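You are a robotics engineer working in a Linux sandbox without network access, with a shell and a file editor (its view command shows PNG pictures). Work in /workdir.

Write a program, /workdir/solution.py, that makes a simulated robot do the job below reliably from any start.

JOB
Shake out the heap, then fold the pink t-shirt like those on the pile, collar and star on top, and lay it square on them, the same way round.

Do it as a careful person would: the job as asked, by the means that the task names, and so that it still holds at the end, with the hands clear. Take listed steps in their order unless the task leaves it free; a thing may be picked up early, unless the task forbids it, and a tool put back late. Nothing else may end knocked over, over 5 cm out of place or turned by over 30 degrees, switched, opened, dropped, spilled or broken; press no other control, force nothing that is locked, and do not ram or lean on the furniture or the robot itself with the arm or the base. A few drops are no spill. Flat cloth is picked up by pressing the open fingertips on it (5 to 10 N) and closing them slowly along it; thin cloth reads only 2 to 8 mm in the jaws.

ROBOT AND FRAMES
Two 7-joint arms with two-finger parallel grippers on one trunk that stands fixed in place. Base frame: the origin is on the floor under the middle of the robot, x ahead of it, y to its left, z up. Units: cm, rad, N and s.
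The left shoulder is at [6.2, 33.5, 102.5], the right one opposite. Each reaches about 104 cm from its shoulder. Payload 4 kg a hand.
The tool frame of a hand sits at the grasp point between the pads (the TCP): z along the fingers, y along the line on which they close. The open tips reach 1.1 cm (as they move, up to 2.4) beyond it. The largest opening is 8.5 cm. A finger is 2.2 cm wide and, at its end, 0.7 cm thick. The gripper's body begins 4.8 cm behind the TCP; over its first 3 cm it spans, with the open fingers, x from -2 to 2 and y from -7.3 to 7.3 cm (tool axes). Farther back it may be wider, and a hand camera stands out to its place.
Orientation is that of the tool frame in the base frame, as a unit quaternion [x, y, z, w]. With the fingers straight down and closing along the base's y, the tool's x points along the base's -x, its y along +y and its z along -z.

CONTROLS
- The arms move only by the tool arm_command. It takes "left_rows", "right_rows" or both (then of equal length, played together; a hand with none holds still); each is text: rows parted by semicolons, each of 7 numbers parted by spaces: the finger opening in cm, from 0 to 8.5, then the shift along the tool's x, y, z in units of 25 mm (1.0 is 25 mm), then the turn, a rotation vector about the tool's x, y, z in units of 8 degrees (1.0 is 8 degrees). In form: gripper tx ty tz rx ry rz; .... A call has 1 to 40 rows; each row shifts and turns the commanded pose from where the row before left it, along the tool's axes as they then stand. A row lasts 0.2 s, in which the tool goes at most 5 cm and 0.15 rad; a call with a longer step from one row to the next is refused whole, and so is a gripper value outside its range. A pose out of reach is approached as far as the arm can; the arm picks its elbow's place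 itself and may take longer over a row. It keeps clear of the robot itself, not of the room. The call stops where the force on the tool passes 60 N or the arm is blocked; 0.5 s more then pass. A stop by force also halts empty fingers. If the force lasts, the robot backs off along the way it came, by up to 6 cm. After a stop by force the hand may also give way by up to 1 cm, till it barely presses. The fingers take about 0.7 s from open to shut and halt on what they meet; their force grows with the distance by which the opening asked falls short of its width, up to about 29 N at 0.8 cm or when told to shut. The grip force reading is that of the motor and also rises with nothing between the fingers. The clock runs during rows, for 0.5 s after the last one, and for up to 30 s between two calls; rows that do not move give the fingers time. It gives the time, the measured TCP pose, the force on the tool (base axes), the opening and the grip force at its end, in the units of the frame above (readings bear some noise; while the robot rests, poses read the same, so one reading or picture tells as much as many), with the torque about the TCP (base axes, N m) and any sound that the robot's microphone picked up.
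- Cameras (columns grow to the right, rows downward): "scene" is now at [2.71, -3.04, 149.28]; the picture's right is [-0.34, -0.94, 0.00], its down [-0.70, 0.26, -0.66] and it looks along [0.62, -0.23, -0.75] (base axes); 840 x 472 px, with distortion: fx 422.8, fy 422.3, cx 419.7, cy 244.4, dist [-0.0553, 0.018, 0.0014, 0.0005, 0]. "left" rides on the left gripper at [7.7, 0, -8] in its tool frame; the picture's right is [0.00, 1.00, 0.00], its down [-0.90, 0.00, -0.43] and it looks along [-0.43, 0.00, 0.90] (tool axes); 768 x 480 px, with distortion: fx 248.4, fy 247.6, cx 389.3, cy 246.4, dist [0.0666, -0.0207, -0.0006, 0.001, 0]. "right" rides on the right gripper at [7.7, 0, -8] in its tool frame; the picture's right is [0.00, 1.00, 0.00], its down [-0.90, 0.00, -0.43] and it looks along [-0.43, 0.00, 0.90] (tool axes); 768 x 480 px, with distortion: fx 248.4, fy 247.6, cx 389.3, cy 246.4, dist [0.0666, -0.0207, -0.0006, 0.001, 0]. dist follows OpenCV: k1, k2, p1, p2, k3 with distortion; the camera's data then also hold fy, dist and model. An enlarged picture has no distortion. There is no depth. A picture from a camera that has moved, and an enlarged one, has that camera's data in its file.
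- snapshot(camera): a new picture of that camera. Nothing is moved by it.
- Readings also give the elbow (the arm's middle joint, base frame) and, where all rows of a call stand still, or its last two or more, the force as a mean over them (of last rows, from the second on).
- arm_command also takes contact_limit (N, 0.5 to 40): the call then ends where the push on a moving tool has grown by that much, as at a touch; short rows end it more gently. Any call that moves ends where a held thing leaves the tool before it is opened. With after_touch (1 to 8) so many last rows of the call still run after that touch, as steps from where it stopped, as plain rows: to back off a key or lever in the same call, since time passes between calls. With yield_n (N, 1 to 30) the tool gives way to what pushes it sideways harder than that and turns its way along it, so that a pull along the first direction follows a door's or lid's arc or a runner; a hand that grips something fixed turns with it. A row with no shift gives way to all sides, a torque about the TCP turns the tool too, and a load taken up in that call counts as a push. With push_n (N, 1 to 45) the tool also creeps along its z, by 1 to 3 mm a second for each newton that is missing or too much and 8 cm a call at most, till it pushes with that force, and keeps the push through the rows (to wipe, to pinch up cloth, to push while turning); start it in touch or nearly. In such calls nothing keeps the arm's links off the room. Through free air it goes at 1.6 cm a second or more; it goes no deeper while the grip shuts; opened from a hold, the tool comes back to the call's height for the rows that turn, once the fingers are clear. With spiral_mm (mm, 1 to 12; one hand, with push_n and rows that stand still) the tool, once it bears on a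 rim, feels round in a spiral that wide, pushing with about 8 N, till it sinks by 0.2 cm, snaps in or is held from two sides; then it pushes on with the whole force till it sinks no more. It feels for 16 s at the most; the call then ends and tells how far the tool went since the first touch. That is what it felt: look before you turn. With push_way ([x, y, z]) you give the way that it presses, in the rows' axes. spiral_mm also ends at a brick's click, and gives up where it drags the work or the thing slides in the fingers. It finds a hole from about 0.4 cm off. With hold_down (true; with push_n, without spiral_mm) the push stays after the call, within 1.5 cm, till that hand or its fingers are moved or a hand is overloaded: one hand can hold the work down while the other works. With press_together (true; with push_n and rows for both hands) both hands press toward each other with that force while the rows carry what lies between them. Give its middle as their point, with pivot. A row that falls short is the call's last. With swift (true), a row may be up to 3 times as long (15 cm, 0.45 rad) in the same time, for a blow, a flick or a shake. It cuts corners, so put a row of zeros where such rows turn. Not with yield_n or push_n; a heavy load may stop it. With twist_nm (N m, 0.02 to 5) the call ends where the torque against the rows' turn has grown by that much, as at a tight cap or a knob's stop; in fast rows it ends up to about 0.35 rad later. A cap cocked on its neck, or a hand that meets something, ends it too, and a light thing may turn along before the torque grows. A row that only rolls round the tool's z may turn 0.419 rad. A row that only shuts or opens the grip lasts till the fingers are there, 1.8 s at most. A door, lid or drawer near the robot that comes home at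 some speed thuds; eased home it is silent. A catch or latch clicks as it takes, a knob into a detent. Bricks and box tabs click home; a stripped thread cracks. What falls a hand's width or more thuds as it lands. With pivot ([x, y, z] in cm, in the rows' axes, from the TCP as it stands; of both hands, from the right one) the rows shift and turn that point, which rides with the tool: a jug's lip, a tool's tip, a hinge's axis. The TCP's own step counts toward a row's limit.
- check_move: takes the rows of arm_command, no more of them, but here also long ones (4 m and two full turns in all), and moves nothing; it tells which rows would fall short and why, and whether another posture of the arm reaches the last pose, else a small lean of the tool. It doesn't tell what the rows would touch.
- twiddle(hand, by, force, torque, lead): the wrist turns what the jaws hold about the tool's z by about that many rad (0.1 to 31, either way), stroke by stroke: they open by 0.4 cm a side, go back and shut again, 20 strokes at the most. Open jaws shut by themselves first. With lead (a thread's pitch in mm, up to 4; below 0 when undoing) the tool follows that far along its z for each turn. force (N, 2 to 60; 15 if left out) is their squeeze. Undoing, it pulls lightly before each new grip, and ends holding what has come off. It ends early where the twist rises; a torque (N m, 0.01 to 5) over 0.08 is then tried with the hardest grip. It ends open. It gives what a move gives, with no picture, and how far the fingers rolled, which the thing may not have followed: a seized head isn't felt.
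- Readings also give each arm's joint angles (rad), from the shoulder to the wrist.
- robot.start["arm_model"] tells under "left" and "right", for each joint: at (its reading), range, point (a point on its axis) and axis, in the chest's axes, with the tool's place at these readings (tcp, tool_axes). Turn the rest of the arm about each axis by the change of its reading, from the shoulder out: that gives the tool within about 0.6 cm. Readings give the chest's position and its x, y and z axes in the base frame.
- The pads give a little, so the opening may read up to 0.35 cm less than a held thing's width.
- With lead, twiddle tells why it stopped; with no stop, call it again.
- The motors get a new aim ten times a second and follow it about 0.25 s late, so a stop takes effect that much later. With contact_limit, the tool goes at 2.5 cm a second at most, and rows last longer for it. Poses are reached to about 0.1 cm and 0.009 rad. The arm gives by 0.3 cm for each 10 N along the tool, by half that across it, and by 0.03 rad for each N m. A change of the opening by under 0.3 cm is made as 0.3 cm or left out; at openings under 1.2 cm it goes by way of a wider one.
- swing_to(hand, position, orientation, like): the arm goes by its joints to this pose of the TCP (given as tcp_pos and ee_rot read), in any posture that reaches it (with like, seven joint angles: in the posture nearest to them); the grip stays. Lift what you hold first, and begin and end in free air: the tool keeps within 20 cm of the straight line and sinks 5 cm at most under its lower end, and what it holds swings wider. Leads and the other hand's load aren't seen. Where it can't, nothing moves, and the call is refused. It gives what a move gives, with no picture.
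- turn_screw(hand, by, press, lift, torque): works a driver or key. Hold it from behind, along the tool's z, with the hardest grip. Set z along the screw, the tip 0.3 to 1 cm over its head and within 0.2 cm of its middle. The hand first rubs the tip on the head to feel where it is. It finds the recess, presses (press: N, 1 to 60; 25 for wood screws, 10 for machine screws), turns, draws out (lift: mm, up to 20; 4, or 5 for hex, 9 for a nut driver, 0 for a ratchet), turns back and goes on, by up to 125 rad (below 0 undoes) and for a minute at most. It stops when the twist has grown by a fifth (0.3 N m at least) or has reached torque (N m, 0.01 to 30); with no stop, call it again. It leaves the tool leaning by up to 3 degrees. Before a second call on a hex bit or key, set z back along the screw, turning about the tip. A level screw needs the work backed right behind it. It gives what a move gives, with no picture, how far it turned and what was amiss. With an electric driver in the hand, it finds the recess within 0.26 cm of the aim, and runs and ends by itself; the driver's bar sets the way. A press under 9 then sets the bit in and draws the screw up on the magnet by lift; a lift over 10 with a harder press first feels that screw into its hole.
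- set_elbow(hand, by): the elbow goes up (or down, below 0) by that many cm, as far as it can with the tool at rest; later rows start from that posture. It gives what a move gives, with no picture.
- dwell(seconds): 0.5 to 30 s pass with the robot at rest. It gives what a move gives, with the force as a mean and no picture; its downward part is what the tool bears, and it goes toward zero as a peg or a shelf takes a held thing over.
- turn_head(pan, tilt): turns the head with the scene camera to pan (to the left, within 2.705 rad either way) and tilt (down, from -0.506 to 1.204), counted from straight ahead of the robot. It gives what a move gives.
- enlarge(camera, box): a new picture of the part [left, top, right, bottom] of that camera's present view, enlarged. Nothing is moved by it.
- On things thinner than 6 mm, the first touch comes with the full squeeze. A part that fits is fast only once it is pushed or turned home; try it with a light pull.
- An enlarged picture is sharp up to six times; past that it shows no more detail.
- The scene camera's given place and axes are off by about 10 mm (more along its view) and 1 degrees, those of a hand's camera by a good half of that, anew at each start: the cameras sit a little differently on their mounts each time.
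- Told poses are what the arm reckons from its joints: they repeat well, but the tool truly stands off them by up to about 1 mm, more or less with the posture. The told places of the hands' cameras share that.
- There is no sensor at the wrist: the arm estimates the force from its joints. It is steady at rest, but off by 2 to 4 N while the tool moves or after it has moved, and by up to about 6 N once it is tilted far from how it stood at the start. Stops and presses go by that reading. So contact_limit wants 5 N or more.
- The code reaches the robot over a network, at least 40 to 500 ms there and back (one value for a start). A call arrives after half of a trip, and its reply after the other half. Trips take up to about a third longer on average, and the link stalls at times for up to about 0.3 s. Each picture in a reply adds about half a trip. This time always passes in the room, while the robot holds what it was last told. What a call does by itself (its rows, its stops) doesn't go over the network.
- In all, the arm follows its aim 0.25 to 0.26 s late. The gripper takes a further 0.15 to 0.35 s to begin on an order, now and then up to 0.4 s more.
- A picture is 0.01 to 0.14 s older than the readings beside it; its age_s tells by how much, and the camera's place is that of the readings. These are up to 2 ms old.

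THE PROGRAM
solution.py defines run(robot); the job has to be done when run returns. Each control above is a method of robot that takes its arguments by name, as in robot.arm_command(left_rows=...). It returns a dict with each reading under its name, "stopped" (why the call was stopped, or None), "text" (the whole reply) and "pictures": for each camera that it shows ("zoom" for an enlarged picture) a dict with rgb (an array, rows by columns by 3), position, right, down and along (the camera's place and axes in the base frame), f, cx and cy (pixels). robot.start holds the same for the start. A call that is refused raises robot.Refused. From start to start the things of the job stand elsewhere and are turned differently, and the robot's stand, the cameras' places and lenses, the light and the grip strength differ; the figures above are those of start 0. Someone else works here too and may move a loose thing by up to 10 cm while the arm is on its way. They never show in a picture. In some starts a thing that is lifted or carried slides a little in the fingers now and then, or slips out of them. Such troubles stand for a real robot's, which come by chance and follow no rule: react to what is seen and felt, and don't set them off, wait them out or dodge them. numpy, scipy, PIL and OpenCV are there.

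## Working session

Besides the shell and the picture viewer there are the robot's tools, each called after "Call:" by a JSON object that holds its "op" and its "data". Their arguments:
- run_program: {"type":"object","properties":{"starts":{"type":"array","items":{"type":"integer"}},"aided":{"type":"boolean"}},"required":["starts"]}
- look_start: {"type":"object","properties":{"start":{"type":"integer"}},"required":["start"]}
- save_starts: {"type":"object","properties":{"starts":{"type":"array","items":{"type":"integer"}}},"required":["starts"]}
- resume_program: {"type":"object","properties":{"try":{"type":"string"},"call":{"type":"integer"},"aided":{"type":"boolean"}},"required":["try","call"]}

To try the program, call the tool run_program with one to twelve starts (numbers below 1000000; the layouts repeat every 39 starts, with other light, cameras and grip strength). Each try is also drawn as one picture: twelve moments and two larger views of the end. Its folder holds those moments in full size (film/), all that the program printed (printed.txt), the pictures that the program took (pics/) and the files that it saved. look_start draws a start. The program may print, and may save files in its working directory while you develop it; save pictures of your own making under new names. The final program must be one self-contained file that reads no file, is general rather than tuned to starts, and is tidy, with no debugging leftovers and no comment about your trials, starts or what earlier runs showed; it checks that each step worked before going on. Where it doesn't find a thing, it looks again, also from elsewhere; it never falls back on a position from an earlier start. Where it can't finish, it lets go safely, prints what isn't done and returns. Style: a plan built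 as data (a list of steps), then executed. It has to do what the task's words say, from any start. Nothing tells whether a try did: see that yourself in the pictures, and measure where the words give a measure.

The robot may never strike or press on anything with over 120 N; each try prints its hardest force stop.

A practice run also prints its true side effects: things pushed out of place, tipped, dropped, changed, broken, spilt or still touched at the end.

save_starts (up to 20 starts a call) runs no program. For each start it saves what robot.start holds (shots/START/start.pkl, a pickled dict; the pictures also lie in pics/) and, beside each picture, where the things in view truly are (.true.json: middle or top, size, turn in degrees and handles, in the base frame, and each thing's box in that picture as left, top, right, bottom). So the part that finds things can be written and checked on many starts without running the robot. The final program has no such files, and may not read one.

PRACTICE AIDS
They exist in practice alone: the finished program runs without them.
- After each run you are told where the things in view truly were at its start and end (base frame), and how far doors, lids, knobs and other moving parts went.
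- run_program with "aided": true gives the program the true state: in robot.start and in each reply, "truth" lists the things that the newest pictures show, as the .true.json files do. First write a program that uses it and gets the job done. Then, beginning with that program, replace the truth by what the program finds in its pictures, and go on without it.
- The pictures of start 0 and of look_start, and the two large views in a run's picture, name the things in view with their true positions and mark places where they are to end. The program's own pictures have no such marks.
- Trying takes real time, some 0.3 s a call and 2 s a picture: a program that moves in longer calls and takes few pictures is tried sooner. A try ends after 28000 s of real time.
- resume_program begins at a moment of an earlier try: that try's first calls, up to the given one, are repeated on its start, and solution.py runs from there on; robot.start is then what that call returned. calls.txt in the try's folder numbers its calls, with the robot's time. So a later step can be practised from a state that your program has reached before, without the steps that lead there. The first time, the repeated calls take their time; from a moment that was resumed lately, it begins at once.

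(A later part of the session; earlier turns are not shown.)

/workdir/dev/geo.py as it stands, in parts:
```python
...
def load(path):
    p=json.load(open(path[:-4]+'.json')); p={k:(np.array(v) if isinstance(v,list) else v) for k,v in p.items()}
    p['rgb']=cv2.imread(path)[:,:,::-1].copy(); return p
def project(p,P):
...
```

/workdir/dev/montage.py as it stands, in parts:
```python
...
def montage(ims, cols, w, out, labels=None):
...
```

View /workdir/view/a.png

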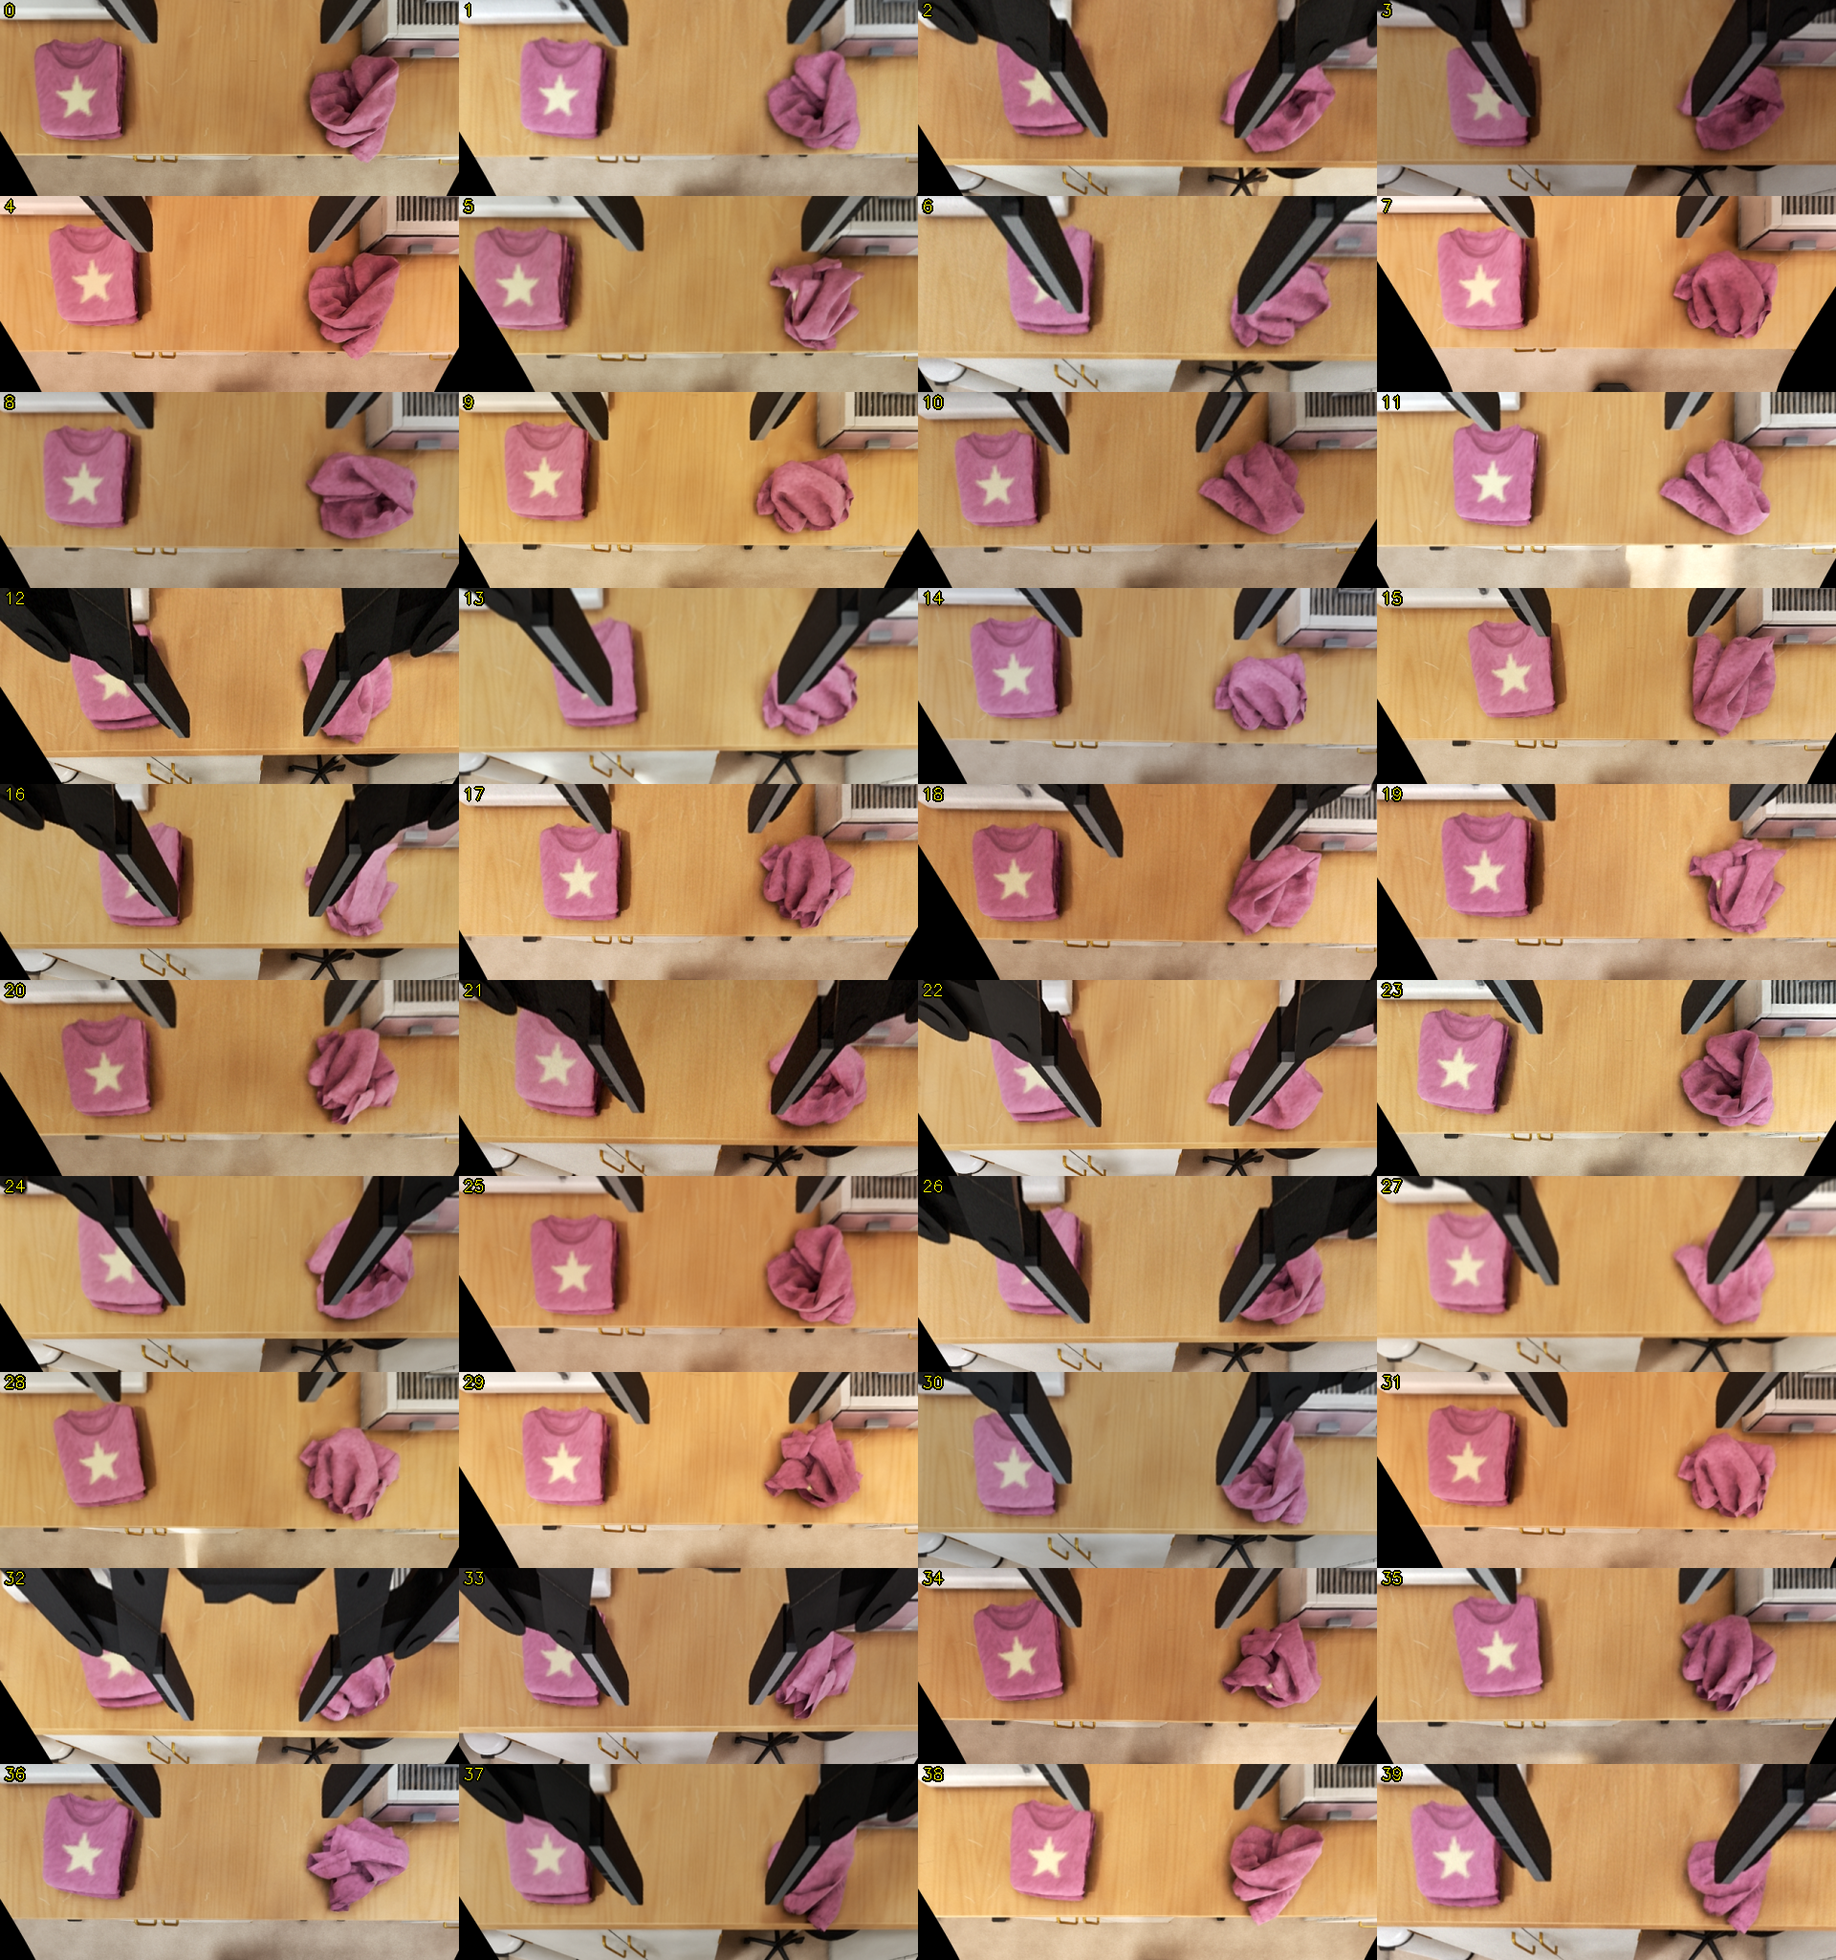

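```bash
cd /workdir; cat > dev/base.py <<'E'
import numpy as np, cv2, time
from scipy.spatial.transform import Rotation as Rot

HANDS = ("left", "right")

def down(yaw=0.0, lean=0.0):
    """Fingers down; yaw in degrees about z; lean tips the fingers towards the tool's -x."""
    return (Rot.from_euler("z", yaw, degrees=True) * Rot.from_quat([0, 1, 0, 0]) * Rot.from_euler("y", -lean, degrees=True))

class Arms:
    def __init__(self, robot):
        self.robot = robot
        self.last = robot.start
        self.grip = {h: 8.5 if robot.start[h + "_finger_gap"] > 8 else (0.0 if robot.start[h + "_finger_gap"] < 1.5 else robot.start[h + "_finger_gap"]) for h in HANDS}
    def pos(self, h): return np.array(self.last[h + "_tcp_pos"], float)
    def rot(self, h): return Rot.from_quat(self.last[h + "_ee_rot"])
    def call(self, name, **kw):
        t=time.time()
        r = getattr(self.robot, name)(**kw)
        if "left_tcp_pos" in r: self.last = r
        print(f"[{name} t={r.get('time_s')} real={time.time()-t:.1f} stop={r.get('stopped')} pics={list(r.get('pictures',{}))}]",
              *(f"{h[0]}:{r.get(h+'_tcp_pos')} g{r.get(h+'_finger_gap')} F{r.get(h+'_contact_force')}" for h in HANDS if h+"_rows" in kw or name!='arm_command' and 'left_tcp_pos' in r and name!='snapshot'))
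        return r
    def move(self, step=4.0, turn=0.14, hold=0, **kw):
        """left/right: lists of (pos, rot, grip), None keeping the value before."""
        paths = {h: kw.pop(h) for h in HANDS if h in kw}
        paths = {h: ([p] if isinstance(p, tuple) else p) for h, p in paths.items()}
        cur = {h: (self.pos(h), self.rot(h), self.grip[h]) for h in paths}
        rows = {h: [] for h in paths}
        for i in range(max(map(len, paths.values()))):
            goal, n = {}, 1
            for h, path in paths.items():
                w = (tuple(path[i]) + (None,) * 3)[:3] if i < len(path) else (None,) * 3
                goal[h] = tuple(c if v is None else v for v, c in zip(w, cur[h]))
                n = max(n, int(np.ceil(np.linalg.norm(np.asarray(goal[h][0]) - cur[h][0]) / step - 1e-6)),
                        int(np.ceil((cur[h][1].inv() * goal[h][1]).magnitude() / turn - 1e-6)))
            for h in paths:
                (p, r, g), (p1, r1, g1) = cur[h], goal[h]
                dp, dr = (np.asarray(p1, float) - p) / n, (r.inv() * r1).as_rotvec() / n
                for k in range(n):
                    rk = r * Rot.from_rotvec(dr * k)
                    rows[h].append([g + (g1 - g) * (k + 1) / n, *(rk.inv().apply(dp) / 2.5), *(np.degrees(dr) / 8)])
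                cur[h] = (np.asarray(p1, float), r1, g1)
        for h in paths:
            rows[h] += [[cur[h][2], 0, 0, 0, 0, 0, 0]] * hold
            self.grip[h] = cur[h][2]
        total = len(next(iter(rows.values())))
        for a in range(0, total, 40):
            r = self.call("arm_command", **{h + "_rows": ";".join(" ".join(f"{v:.4f}" for v in row) for row in rows[h][a:a + 40]) for h in paths}, **kw)
            if r["stopped"]: break
        return r
    def look(self, cam): return self.call("snapshot", camera=cam)["pictures"][cam]
def tr(r):
    for t in r.get('truth',{}).get('things',[]) if isinstance(r.get('truth'),dict) else r.get('truth',[]):
        if t['name']=='pink t-shirt': print('   TRUTH',{k:t[k] for k in t if k not in('name','box')}); return t
E
cat > dev/e1.py <<'E'
def run(robot):
    import os
    print(os.getcwd(), os.listdir('.'), os.path.exists('/workdir/dev'))
    A=Arms(robot)
    t=tr(robot.start)
    c=np.array(t['centre'])
    r=A.move(left=([45,25,110],down()), right=([c[0],c[1],92],down()))
    print(r['text'], r.keys())
    r=A.move(right=([c[0],c[1],80.0],down()),step=3)
    r=A.move(right=(None,None,0.0),hold=4)
    tr(r)
    r=A.move(right=[([c[0],c[1],110],down()),([45,-10,135],down(0,60))])
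    tr(r)
    A.call('turn_head',pan=-0.2,tilt=0.8)
    r=A.call('snapshot',camera='scene'); tr(r)
    p=A.pos('right')
    r=A.move(right=[(p+[0,0,-10],),(p,),(p,),(p+[0,0,-10],),(p,),(p,),(p+[0,0,-10],),(p,),(p,)],step=14,swift=True)
    print(r['text'])
    r=A.call('dwell',seconds=2)
    r=A.call('snapshot',camera='scene'); tr(r)
    r=A.call('snapshot',camera='left'); tr(r)
E
cat dev/base.py dev/e1.py > solution.py
```

```text
(no output)
```

Call:
{"op": "run_program", "data": {"starts": [0], "aided": true}}

```text
start 0: the program ran to its end; ended at 20 s after 10 calls; force stops 0; side effects: wj tee is still touched; picture: runs/003_start0/film.png
truly, at the start (base frame, cm): pink t-shirt middle [61.0, -26.8, 79.7], its own corners (two of the hem, then the upper outer ends) [[60.2, -27.4, 77.1], [66.0, -26.6, 77.1], [70.0, -26.2, 77.2], [51.9, -27.9, 77.1]], the middle of its top edge [70.5, -31.9, 77.3], 24% lying open; dust extractor switch middle [73.1, -54.0, 79.9], turned to -18.0 degrees (shut -18.0, open 18.0); green towel middle [66.1, -65.9, 79.7], its own corners [[68.4, -59.2, 77.3], [55.0, -66.3, 77.3], [56.1, -64.7, 81.3], [81.4, -66.7, 80.5]], 23% lying open
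truly, at the end (base frame, cm): pink t-shirt middle [47.1, -9.5, 132.5], its own corners (two of the hem, then the upper outer ends) [[47.3, -9.9, 131.4], [50.7, -7.5, 135.1], [51.3, -5.3, 136.7], [45.4, -9.1, 121.1]], the middle of its top edge [55.9, -12.6, 135.1], 11% lying open; folded pink t-shirt middle [65.6, 36.5, 80.1], turned -87.0 degrees; folded pink t-shirt middle [65.5, 36.9, 78.0], turned -90.0 degrees
truly, parts that move: dust extractor switch turns from -18 (shut) to 18 (open) degrees: -18 at the start, -18 to -18 on the way, -18 at the end; dust extractor drawer slides from 0 (shut) to 160 (open) mm: -0 at the start, -0 to -0 on the way, -0 at the end
[55.8, -13.3, 136.1], [50.3, -0.3, 134.5], [40.5, -7.1, 131.4]], 'top_z': 141.3, 'own_corners': [[47.3, -9.8, 131.4], [50.7, -7.4, 135.7], [51.6, -5.4, 137.8], [45.6, -9.3, 121.3]], 'lies_open': 0.12, 'neck': [55.9, -12.7, 137.3]}
[turn_head t=14.0 real=19.6 stop=None pics=[]] l:[44.99, 25.0, 110.0] g8.52 F[-0.7, 0.2, -1.2] r:[45.12, -9.94, 134.55] g1.44 F[-0.1, 3.8, -4.7]
[snapshot t=None real=3.8 stop=None pics=['scene']]
   TRUTH {'centre': [47.2, -9.3, 132.8], 'corners': [[52.7, -15.9, 135.9], [55.9, -13.2, 136.1], [50.4, -0.3, 134.5], [40.5, -7.1, 131.3]], 'top_z': 141.3, 'own_corners': [[47.3, -9.8, 131.4], [50.7, -7.4, 135.7], [51.6, -5.4, 137.8], [45.7, -9.2, 121.3]], 'lies_open': 0.12, 'neck': [55.9, -12.6, 137.3]}
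[arm_command t=17.4 real=54.3 stop=None pics=[]] r:[45.15, -10.03, 134.59] g1.44 F[-3.2, 4.2, -3.0]
time_s: 17.4
left_tcp_pos: [44.99, 25.0, 110.0]
left_ee_rot: [0.0, 1.0, 0.0, 0.0]
left_contact_force: [0.1, 1.0, -1.7]
left_ft_torque: [-0.1, 0.19, 0.07]
left_finger_gap: 8.52
left_gripper_force: 0.0
left_joint angles: [-0.061, 0.222, -0.335, 1.445, 0.072, 1.485, 2.868]
left_elbow: [15.0, 34.1, 143.59]
right_tcp_pos: [45.15, -10.03, 134.59]
right_ee_rot: [0.001, 0.866, 0.0, 0.501]
right_contact_force: [-3.2, 4.2, -3.0]
right_ft_torque: [-0.31, -0.56, -0.32]
right_finger_gap: 1.44
right_gripper_force: 26.4
right_joint angles: [1.7, 0.991, 2.721, 1.517, -1.194, 1.564, -2.737]
right_elbow: [3.19, 2.3, 125.31]
right joints allow a turn about the tool's z of: [0.349, -0.175]
chest position: [-0.01, 0.0, 102.47]
chest axes: [[1.0, 0.0, 0.0], [0.0, 1.0, 0.0], [0.0, 0.0, 1.0]]
head pan, tilt: [-0.199, 0.798]
[dwell t=20.0 real=34.8 stop=None pics=[]] l:[44.99, 25.0, 110.0] g8.52 F[0.1, 1.0, -1.5] r:[45.15, -10.03, 134.55] g1.44 F[-3.3, 4.1, -2.9]
[snapshot t=None real=4.8 stop=None pics=['scene']]
   TRUTH {'centre': [47.1, -9.5, 132.5], 'corners': [[54.6, -15.5, 134.3], [55.5, -8.3, 136.2], [49.5, -1.0, 131.8], [40.6, -9.8, 130.9]], 'top_z': 140.1, 'own_corners': [[47.3, -9.9, 131.4], [50.7, -7.5, 135.1], [51.3, -5.3, 136.7], [45.4, -9.1, 121.1]], 'lies_open': 0.11, 'neck': [55.9, -12.6, 135.1]}
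[snapshot t=None real=6.5 stop=None pics=['left']]
   TRUTH {'centre': [47.1, -9.5, 132.5], 'corners': [[54.6, -15.5, 134.3], [55.5, -8.3, 136.2], [49.5, -1.0, 131.8], [40.6, -9.8, 130.9]], 'top_z': 140.2, 'own_corners': [[47.3, -9.9, 131.4], [50.7, -7.5, 135.1], [51.3, -5.3, 136.7], [45.4, -9.1, 121.1]], 'lies_open': 0.11, 'neck': [55.9, -12.6, 135.1]}
```

```bash
cd /workdir; ls -la --time-style=full-iso runs/003_start0 runs/003_start0/*/ shots/0 shots/19 shots/39 | cut -c30-; cat runs/003_start0/calls.txt | cut -c1-200; grep -E '^\[|^/' runs/003_start0/printed.txt | cut -c1-200; head -3 runs/003_start0/printed.txt
```

```text
096 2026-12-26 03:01:14.336360770 +0000 .
096 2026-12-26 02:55:22.676345937 +0000 ..
191 1970-01-01 00:00:00.000000000 +0000 calls.txt
096 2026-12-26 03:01:14.328360769 +0000 film
605 1970-01-01 00:00:00.000000000 +0000 film.png
096 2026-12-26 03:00:18.904629310 +0000 pics
096 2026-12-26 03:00:18.916358432 +0000 printed.txt
156 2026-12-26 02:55:22.680656824 +0000 solution.py



96 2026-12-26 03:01:14.328360769 +0000 .
96 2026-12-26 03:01:14.336360770 +0000 ..
36 1970-01-01 00:00:00.000000000 +0000 00_0s.png
28 1970-01-01 00:00:00.000000000 +0000 01_7s.png
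28 1970-01-01 00:00:00.000000000 +0000 02_7s.png
25 1970-01-01 00:00:00.000000000 +0000 03_13s.png
25 1970-01-01 00:00:00.000000000 +0000 04_13s.png
47 1970-01-01 00:00:00.000000000 +0000 05_14s.png
47 1970-01-01 00:00:00.000000000 +0000 06_14s.png
10 1970-01-01 00:00:00.000000000 +0000 07_20s.png
10 1970-01-01 00:00:00.000000000 +0000 08_20s.png
58 1970-01-01 00:00:00.000000000 +0000 09_20s.png
58 1970-01-01 00:00:00.000000000 +0000 10_20s.png
31 1970-01-01 00:00:00.000000000 +0000 11_20s.png



96 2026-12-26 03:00:18.904629310 +0000 .
96 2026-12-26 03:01:14.336360770 +0000 ..
69 1970-01-01 00:00:00.000000000 +0000 000_left.json
15 1970-01-01 00:00:00.000000000 +0000 000_left.png
70 1970-01-01 00:00:00.000000000 +0000 000_right.json
44 1970-01-01 00:00:00.000000000 +0000 000_right.png
73 1970-01-01 00:00:00.000000000 +0000 000_scene.json
93 1970-01-01 00:00:00.000000000 +0000 000_scene.png
70 1970-01-01 00:00:00.000000000 +0000 008_scene.json
43 1970-01-01 00:00:00.000000000 +0000 008_scene.png
70 1970-01-01 00:00:00.000000000 +0000 012_scene.json
26 1970-01-01 00:00:00.000000000 +0000 012_scene.png
68 1970-01-01 00:00:00.000000000 +0000 013_left.json
31 1970-01-01 00:00:00.000000000 +0000 013_left.png



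4096 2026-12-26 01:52:39.148187198 +0000 .
4096 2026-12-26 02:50:00.592332352 +0000 ..
4096 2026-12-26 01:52:38.928187189 +0000 pics
6351 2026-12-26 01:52:39.128187197 +0000 start.pkl



4096 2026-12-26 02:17:44.264250681 +0000 .
4096 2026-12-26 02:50:00.592332352 +0000 ..
4096 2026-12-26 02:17:44.064250673 +0000 pics
6356 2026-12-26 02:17:44.244250680 +0000 start.pkl



4096 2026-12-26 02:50:01.012332370 +0000 .
4096 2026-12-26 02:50:00.592332352 +0000 ..
4096 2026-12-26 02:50:00.844332363 +0000 pics
6362 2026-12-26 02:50:00.988332369 +0000 start.pkl
1 2.2 s arm_command
2 3.6 s arm_command
3 7.2 s arm_command
4 12.8 s arm_command
5 14.0 s turn_head
6 14.1 s snapshot
7 17.4 s arm_command
8 20.0 s dwell
9 20.1 s snapshot
10 20.3 s snapshot
/workdir/runs/003_start0 ['.link', 'solution.py', 'printed.txt', 'pics'] True
[arm_command t=2.2 real=4.3 stop=None pics=[]] l:[45.01, 25.02, 109.99] g8.52 F[-0.2, -1.7, -1.4] r:[60.95, -26.8, 91.97] g8.52 F[0.1, 0.3, -1.9]
[arm_command t=3.6 real=12.1 stop=None pics=[]] r:[61.03, -26.86, 80.02] g8.52 F[-2.2, 0.7, -0.4]
[arm_command t=7.2 real=59.3 stop=None pics=[]] r:[61.13, -26.75, 80.59] g1.52 F[-1.3, 0.7, 8.4]
[arm_command t=12.8 real=95.7 stop=None pics=[]] r:[45.11, -9.93, 134.57] g1.44 F[0.1, 3.8, -4.8]
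[turn_head t=14.0 real=19.6 stop=None pics=[]] l:[44.99, 25.0, 110.0] g8.52 F[-0.7, 0.2, -1.2] r:[45.12, -9.94, 134.55] g1.44 F[-0.1, 3.8, -4.7]
[snapshot t=None real=3.8 stop=None pics=['scene']]
[arm_command t=17.4 real=54.3 stop=None pics=[]] r:[45.15, -10.03, 134.59] g1.44 F[-3.2, 4.2, -3.0]
[dwell t=20.0 real=34.8 stop=None pics=[]] l:[44.99, 25.0, 110.0] g8.52 F[0.1, 1.0, -1.5] r:[45.15, -10.03, 134.55] g1.44 F[-3.3, 4.1, -2.9]
[snapshot t=None real=4.8 stop=None pics=['scene']]
[snapshot t=None real=6.5 stop=None pics=['left']]
/workdir/runs/003_start0 ['.link', 'solution.py', 'printed.txt', 'pics'] True
   TRUTH {'centre': [61.0, -26.8, 79.7], 'corners': [[69.1, -35.2, 77.8], [69.8, -18.4, 77.7], [57.6, -17.6, 80.7], [48.2, -31.1, 76.8]], 'top_z': 84.6, 'own_corners': [[60.2, -27.4, 77.1], [66.0, -26.6, 77.1], [70.0, -26.2, 77.2], [51.9, -27.9, 77.1]], 'lies_open': 0.24, 'neck': [70.5, -31.9, 77.3]}
[arm_command t=2.2 real=4.3 stop=None pics=[]] l:[45.01, 25.02, 109.99] g8.52 F[-0.2, -1.7, -1.4] r:[60.95, -26.8, 91.97] g8.52 F[0.1, 0.3, -1.9]
```

View /workdir/runs/003_start0/film.png

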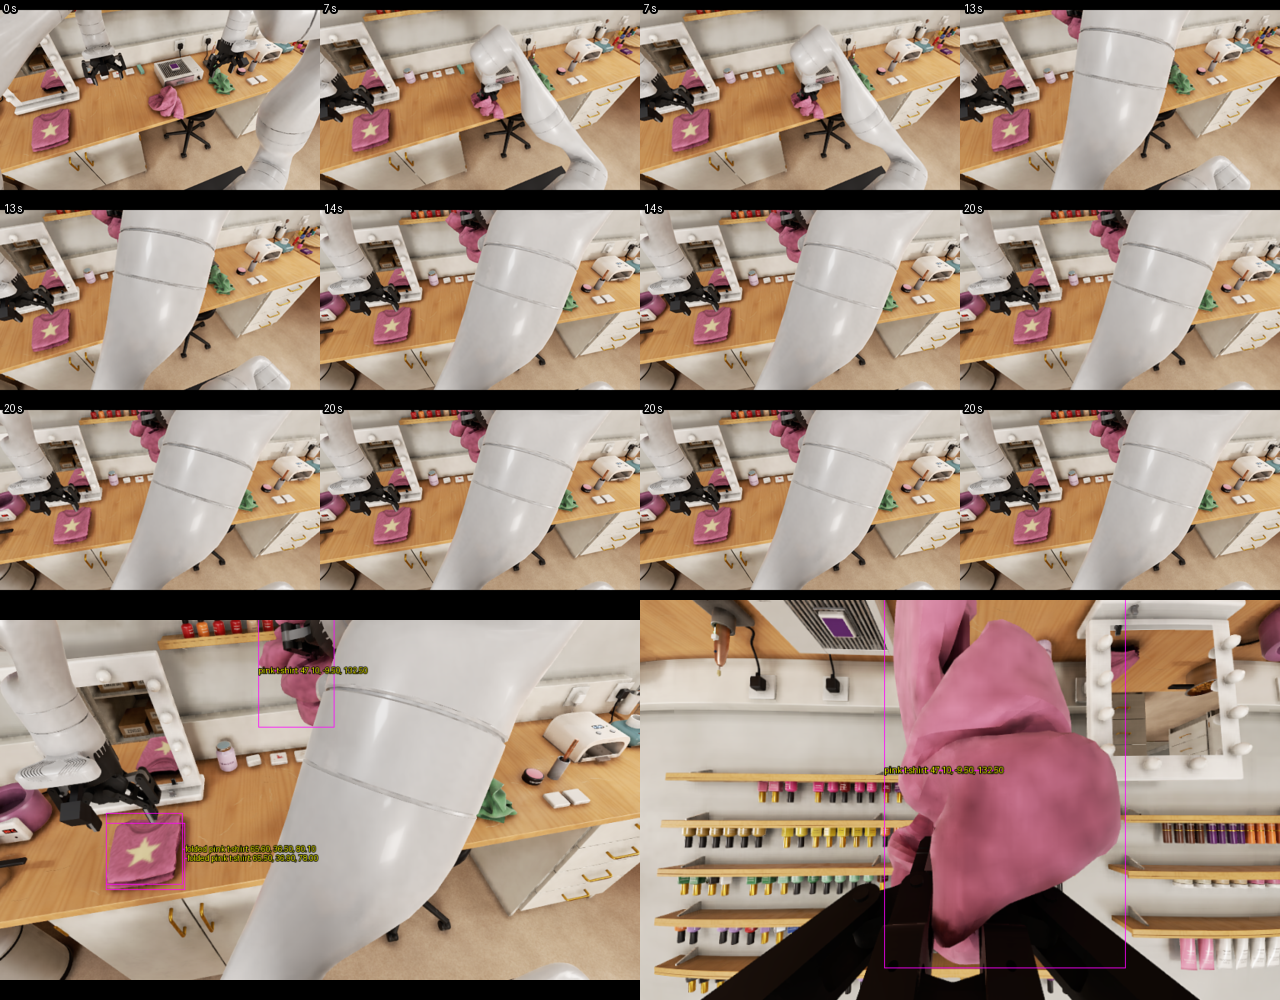

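```bash
cd /workdir; python3 - <<'E'
import sys; sys.path.insert(0,'dev')
from geo import *; from montage import *
ims=[]
for i in range(40):
    out=[]
    for c in ['scene','right']:
        p=load(f'shots/{i}/pics/000_{c}.png')
        hsv=cv2.cvtColor(cv2.GaussianBlur(p['rgb'],(0,0),1).astype(np.float32)/255,cv2.COLOR_RGB2HSV)
        hsv[...,0]=(hsv[...,0]+180)%360-180
        g=np.mgrid[-4:4:.5,-4:4:.5].reshape(2,-1).T
        for q in ([62,-27,82],[58,-5,77]):
            uv=project(p,np.c_[g+q[:2],np.full(len(g),q[2])]).astype(int)
            v=hsv[uv[:,1].clip(0,471),uv[:,0].clip(0,767)]
            out.append('h%4.0f..%4.0f s%.2f v%.2f |'%(*np.percentile(v[:,0],[10,90]),np.median(v[:,1]),np.median(v[:,2])))
        if i in(4,7,13,29,3,16):
            m=(hsv[...,0]>-60)&(hsv[...,0]<4)&(hsv[...,1]>.25)&(hsv[...,2]>.12)
            im=p['rgb'][:,:,::-1].copy(); im[m]=im[m]//2+np.array([127,127,0],np.uint8); ims.append(im)
    if i%2==0 or i in(7,13,29): print(i,*out)
montage(ims,4,440,'view/a.png')
E
```

```text
0 h -17..  -9 s0.49 v0.56 | h  30..  31 s0.61 v0.73 | h -19..  25 s0.41 v0.68 | h  28..  29 s0.60 v0.67 |
2 h -21.. -16 s0.50 v0.56 | h  24..  30 s0.57 v0.73 | h -22..  26 s0.43 v0.52 | h  29..  30 s0.57 v0.72 |
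4 h -17.. -10 s0.47 v0.62 | h  31..  34 s0.55 v0.75 | h -19..  28 s0.33 v0.45 | h  32..  34 s0.53 v0.79 |
6 h -30.. -21 s0.40 v0.72 | h  36..  38 s0.46 v0.80 | h -25.. -19 s0.41 v0.67 | h  35..  37 s0.46 v0.80 |
7 h -14.. -11 s0.51 v0.67 | h  32..  33 s0.54 v0.88 | h -12..  -9 s0.52 v0.69 | h  30..  32 s0.54 v0.91 |
8 h -21.. -15 s0.50 v0.53 | h  33..  34 s0.55 v0.76 | h -22.. -16 s0.40 v0.84 | h  33..  34 s0.52 v0.90 |
10 h -15.. -11 s0.50 v0.62 | h  31..  33 s0.57 v0.77 | h -16..  24 s0.51 v0.47 | h  30..  32 s0.54 v0.71 |
12 h -28.. -21 s0.42 v0.71 | h   0..  60 s0.10 v0.58 | h -27..  29 s0.41 v0.52 | h  30..  31 s0.56 v0.68 |
13 h -18..   5 s0.42 v0.87 | h  34..  36 s0.51 v1.00 | h -22.. -18 s0.40 v0.76 | h  34..  36 s0.50 v0.82 |
14 h -30.. -26 s0.36 v0.75 | h  33..  34 s0.49 v0.78 | h-120..  24 s0.38 v0.68 | h  32..  33 s0.49 v0.80 |
16 h -19.. -15 s0.37 v0.81 | h  33..  35 s0.51 v0.85 | h -21.. -13 s0.38 v0.91 | h  35..  37 s0.51 v0.97 |
18 h -20.. -15 s0.49 v0.66 | h  27..  28 s0.62 v0.73 | h -26.. -18 s0.45 v0.66 | h  29..  30 s0.58 v0.75 |
20 h -13.. -10 s0.42 v0.78 | h  31..  34 s0.59 v0.80 | h  -9..   4 s0.45 v0.66 | h  31..  33 s0.62 v0.70 |
22 h -14.. -10 s0.46 v0.77 | h  28..  34 s0.55 v0.84 | h -21..   2 s0.44 v0.73 | h  33..  35 s0.51 v0.87 |
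24 h -20..  10 s0.37 v0.80 | h  26..  40 s0.42 v0.54 | h -22.. -15 s0.40 v0.68 | h  37..  38 s0.50 v0.78 |
26 h -24.. -19 s0.43 v0.58 | h  30..  40 s0.48 v0.58 | h -19.. -15 s0.44 v0.82 | h  34..  35 s0.49 v0.98 |
28 h -20.. -15 s0.37 v0.84 | h  34..  35 s0.55 v0.84 | h -13.. -10 s0.42 v0.71 | h  32..  33 s0.60 v0.69 |
29 h -11..  -6 s0.54 v0.61 | h  32..  34 s0.57 v0.91 | h -11..  -7 s0.51 v0.65 | h  33..  35 s0.53 v0.85 |
30 h -34.. -22 s0.43 v0.62 | h  33..  36 s0.48 v0.76 | h -32.. -23 s0.40 v0.72 | h  33..  35 s0.48 v0.81 |
32 h -25.. -16 s0.43 v0.80 | h -72..  31 s0.10 v0.34 | h -23.. -10 s0.42 v0.70 | h  32..  33 s0.56 v0.76 |
34 h -23.. -17 s0.42 v0.69 | h  29..  30 s0.58 v0.65 | h -18.. -11 s0.44 v0.73 | h  26..  27 s0.61 v0.70 |
36 h -37.. -31 s0.42 v0.63 | h  29..  31 s0.48 v0.76 | h -89..  -8 s0.40 v0.64 | h  29..  31 s0.49 v0.76 |
38 h -28.. -14 s0.42 v0.65 | h  35..  37 s0.50 v0.79 | h -22..  24 s0.39 v0.77 | h  32..  34 s0.53 v0.83 |
```

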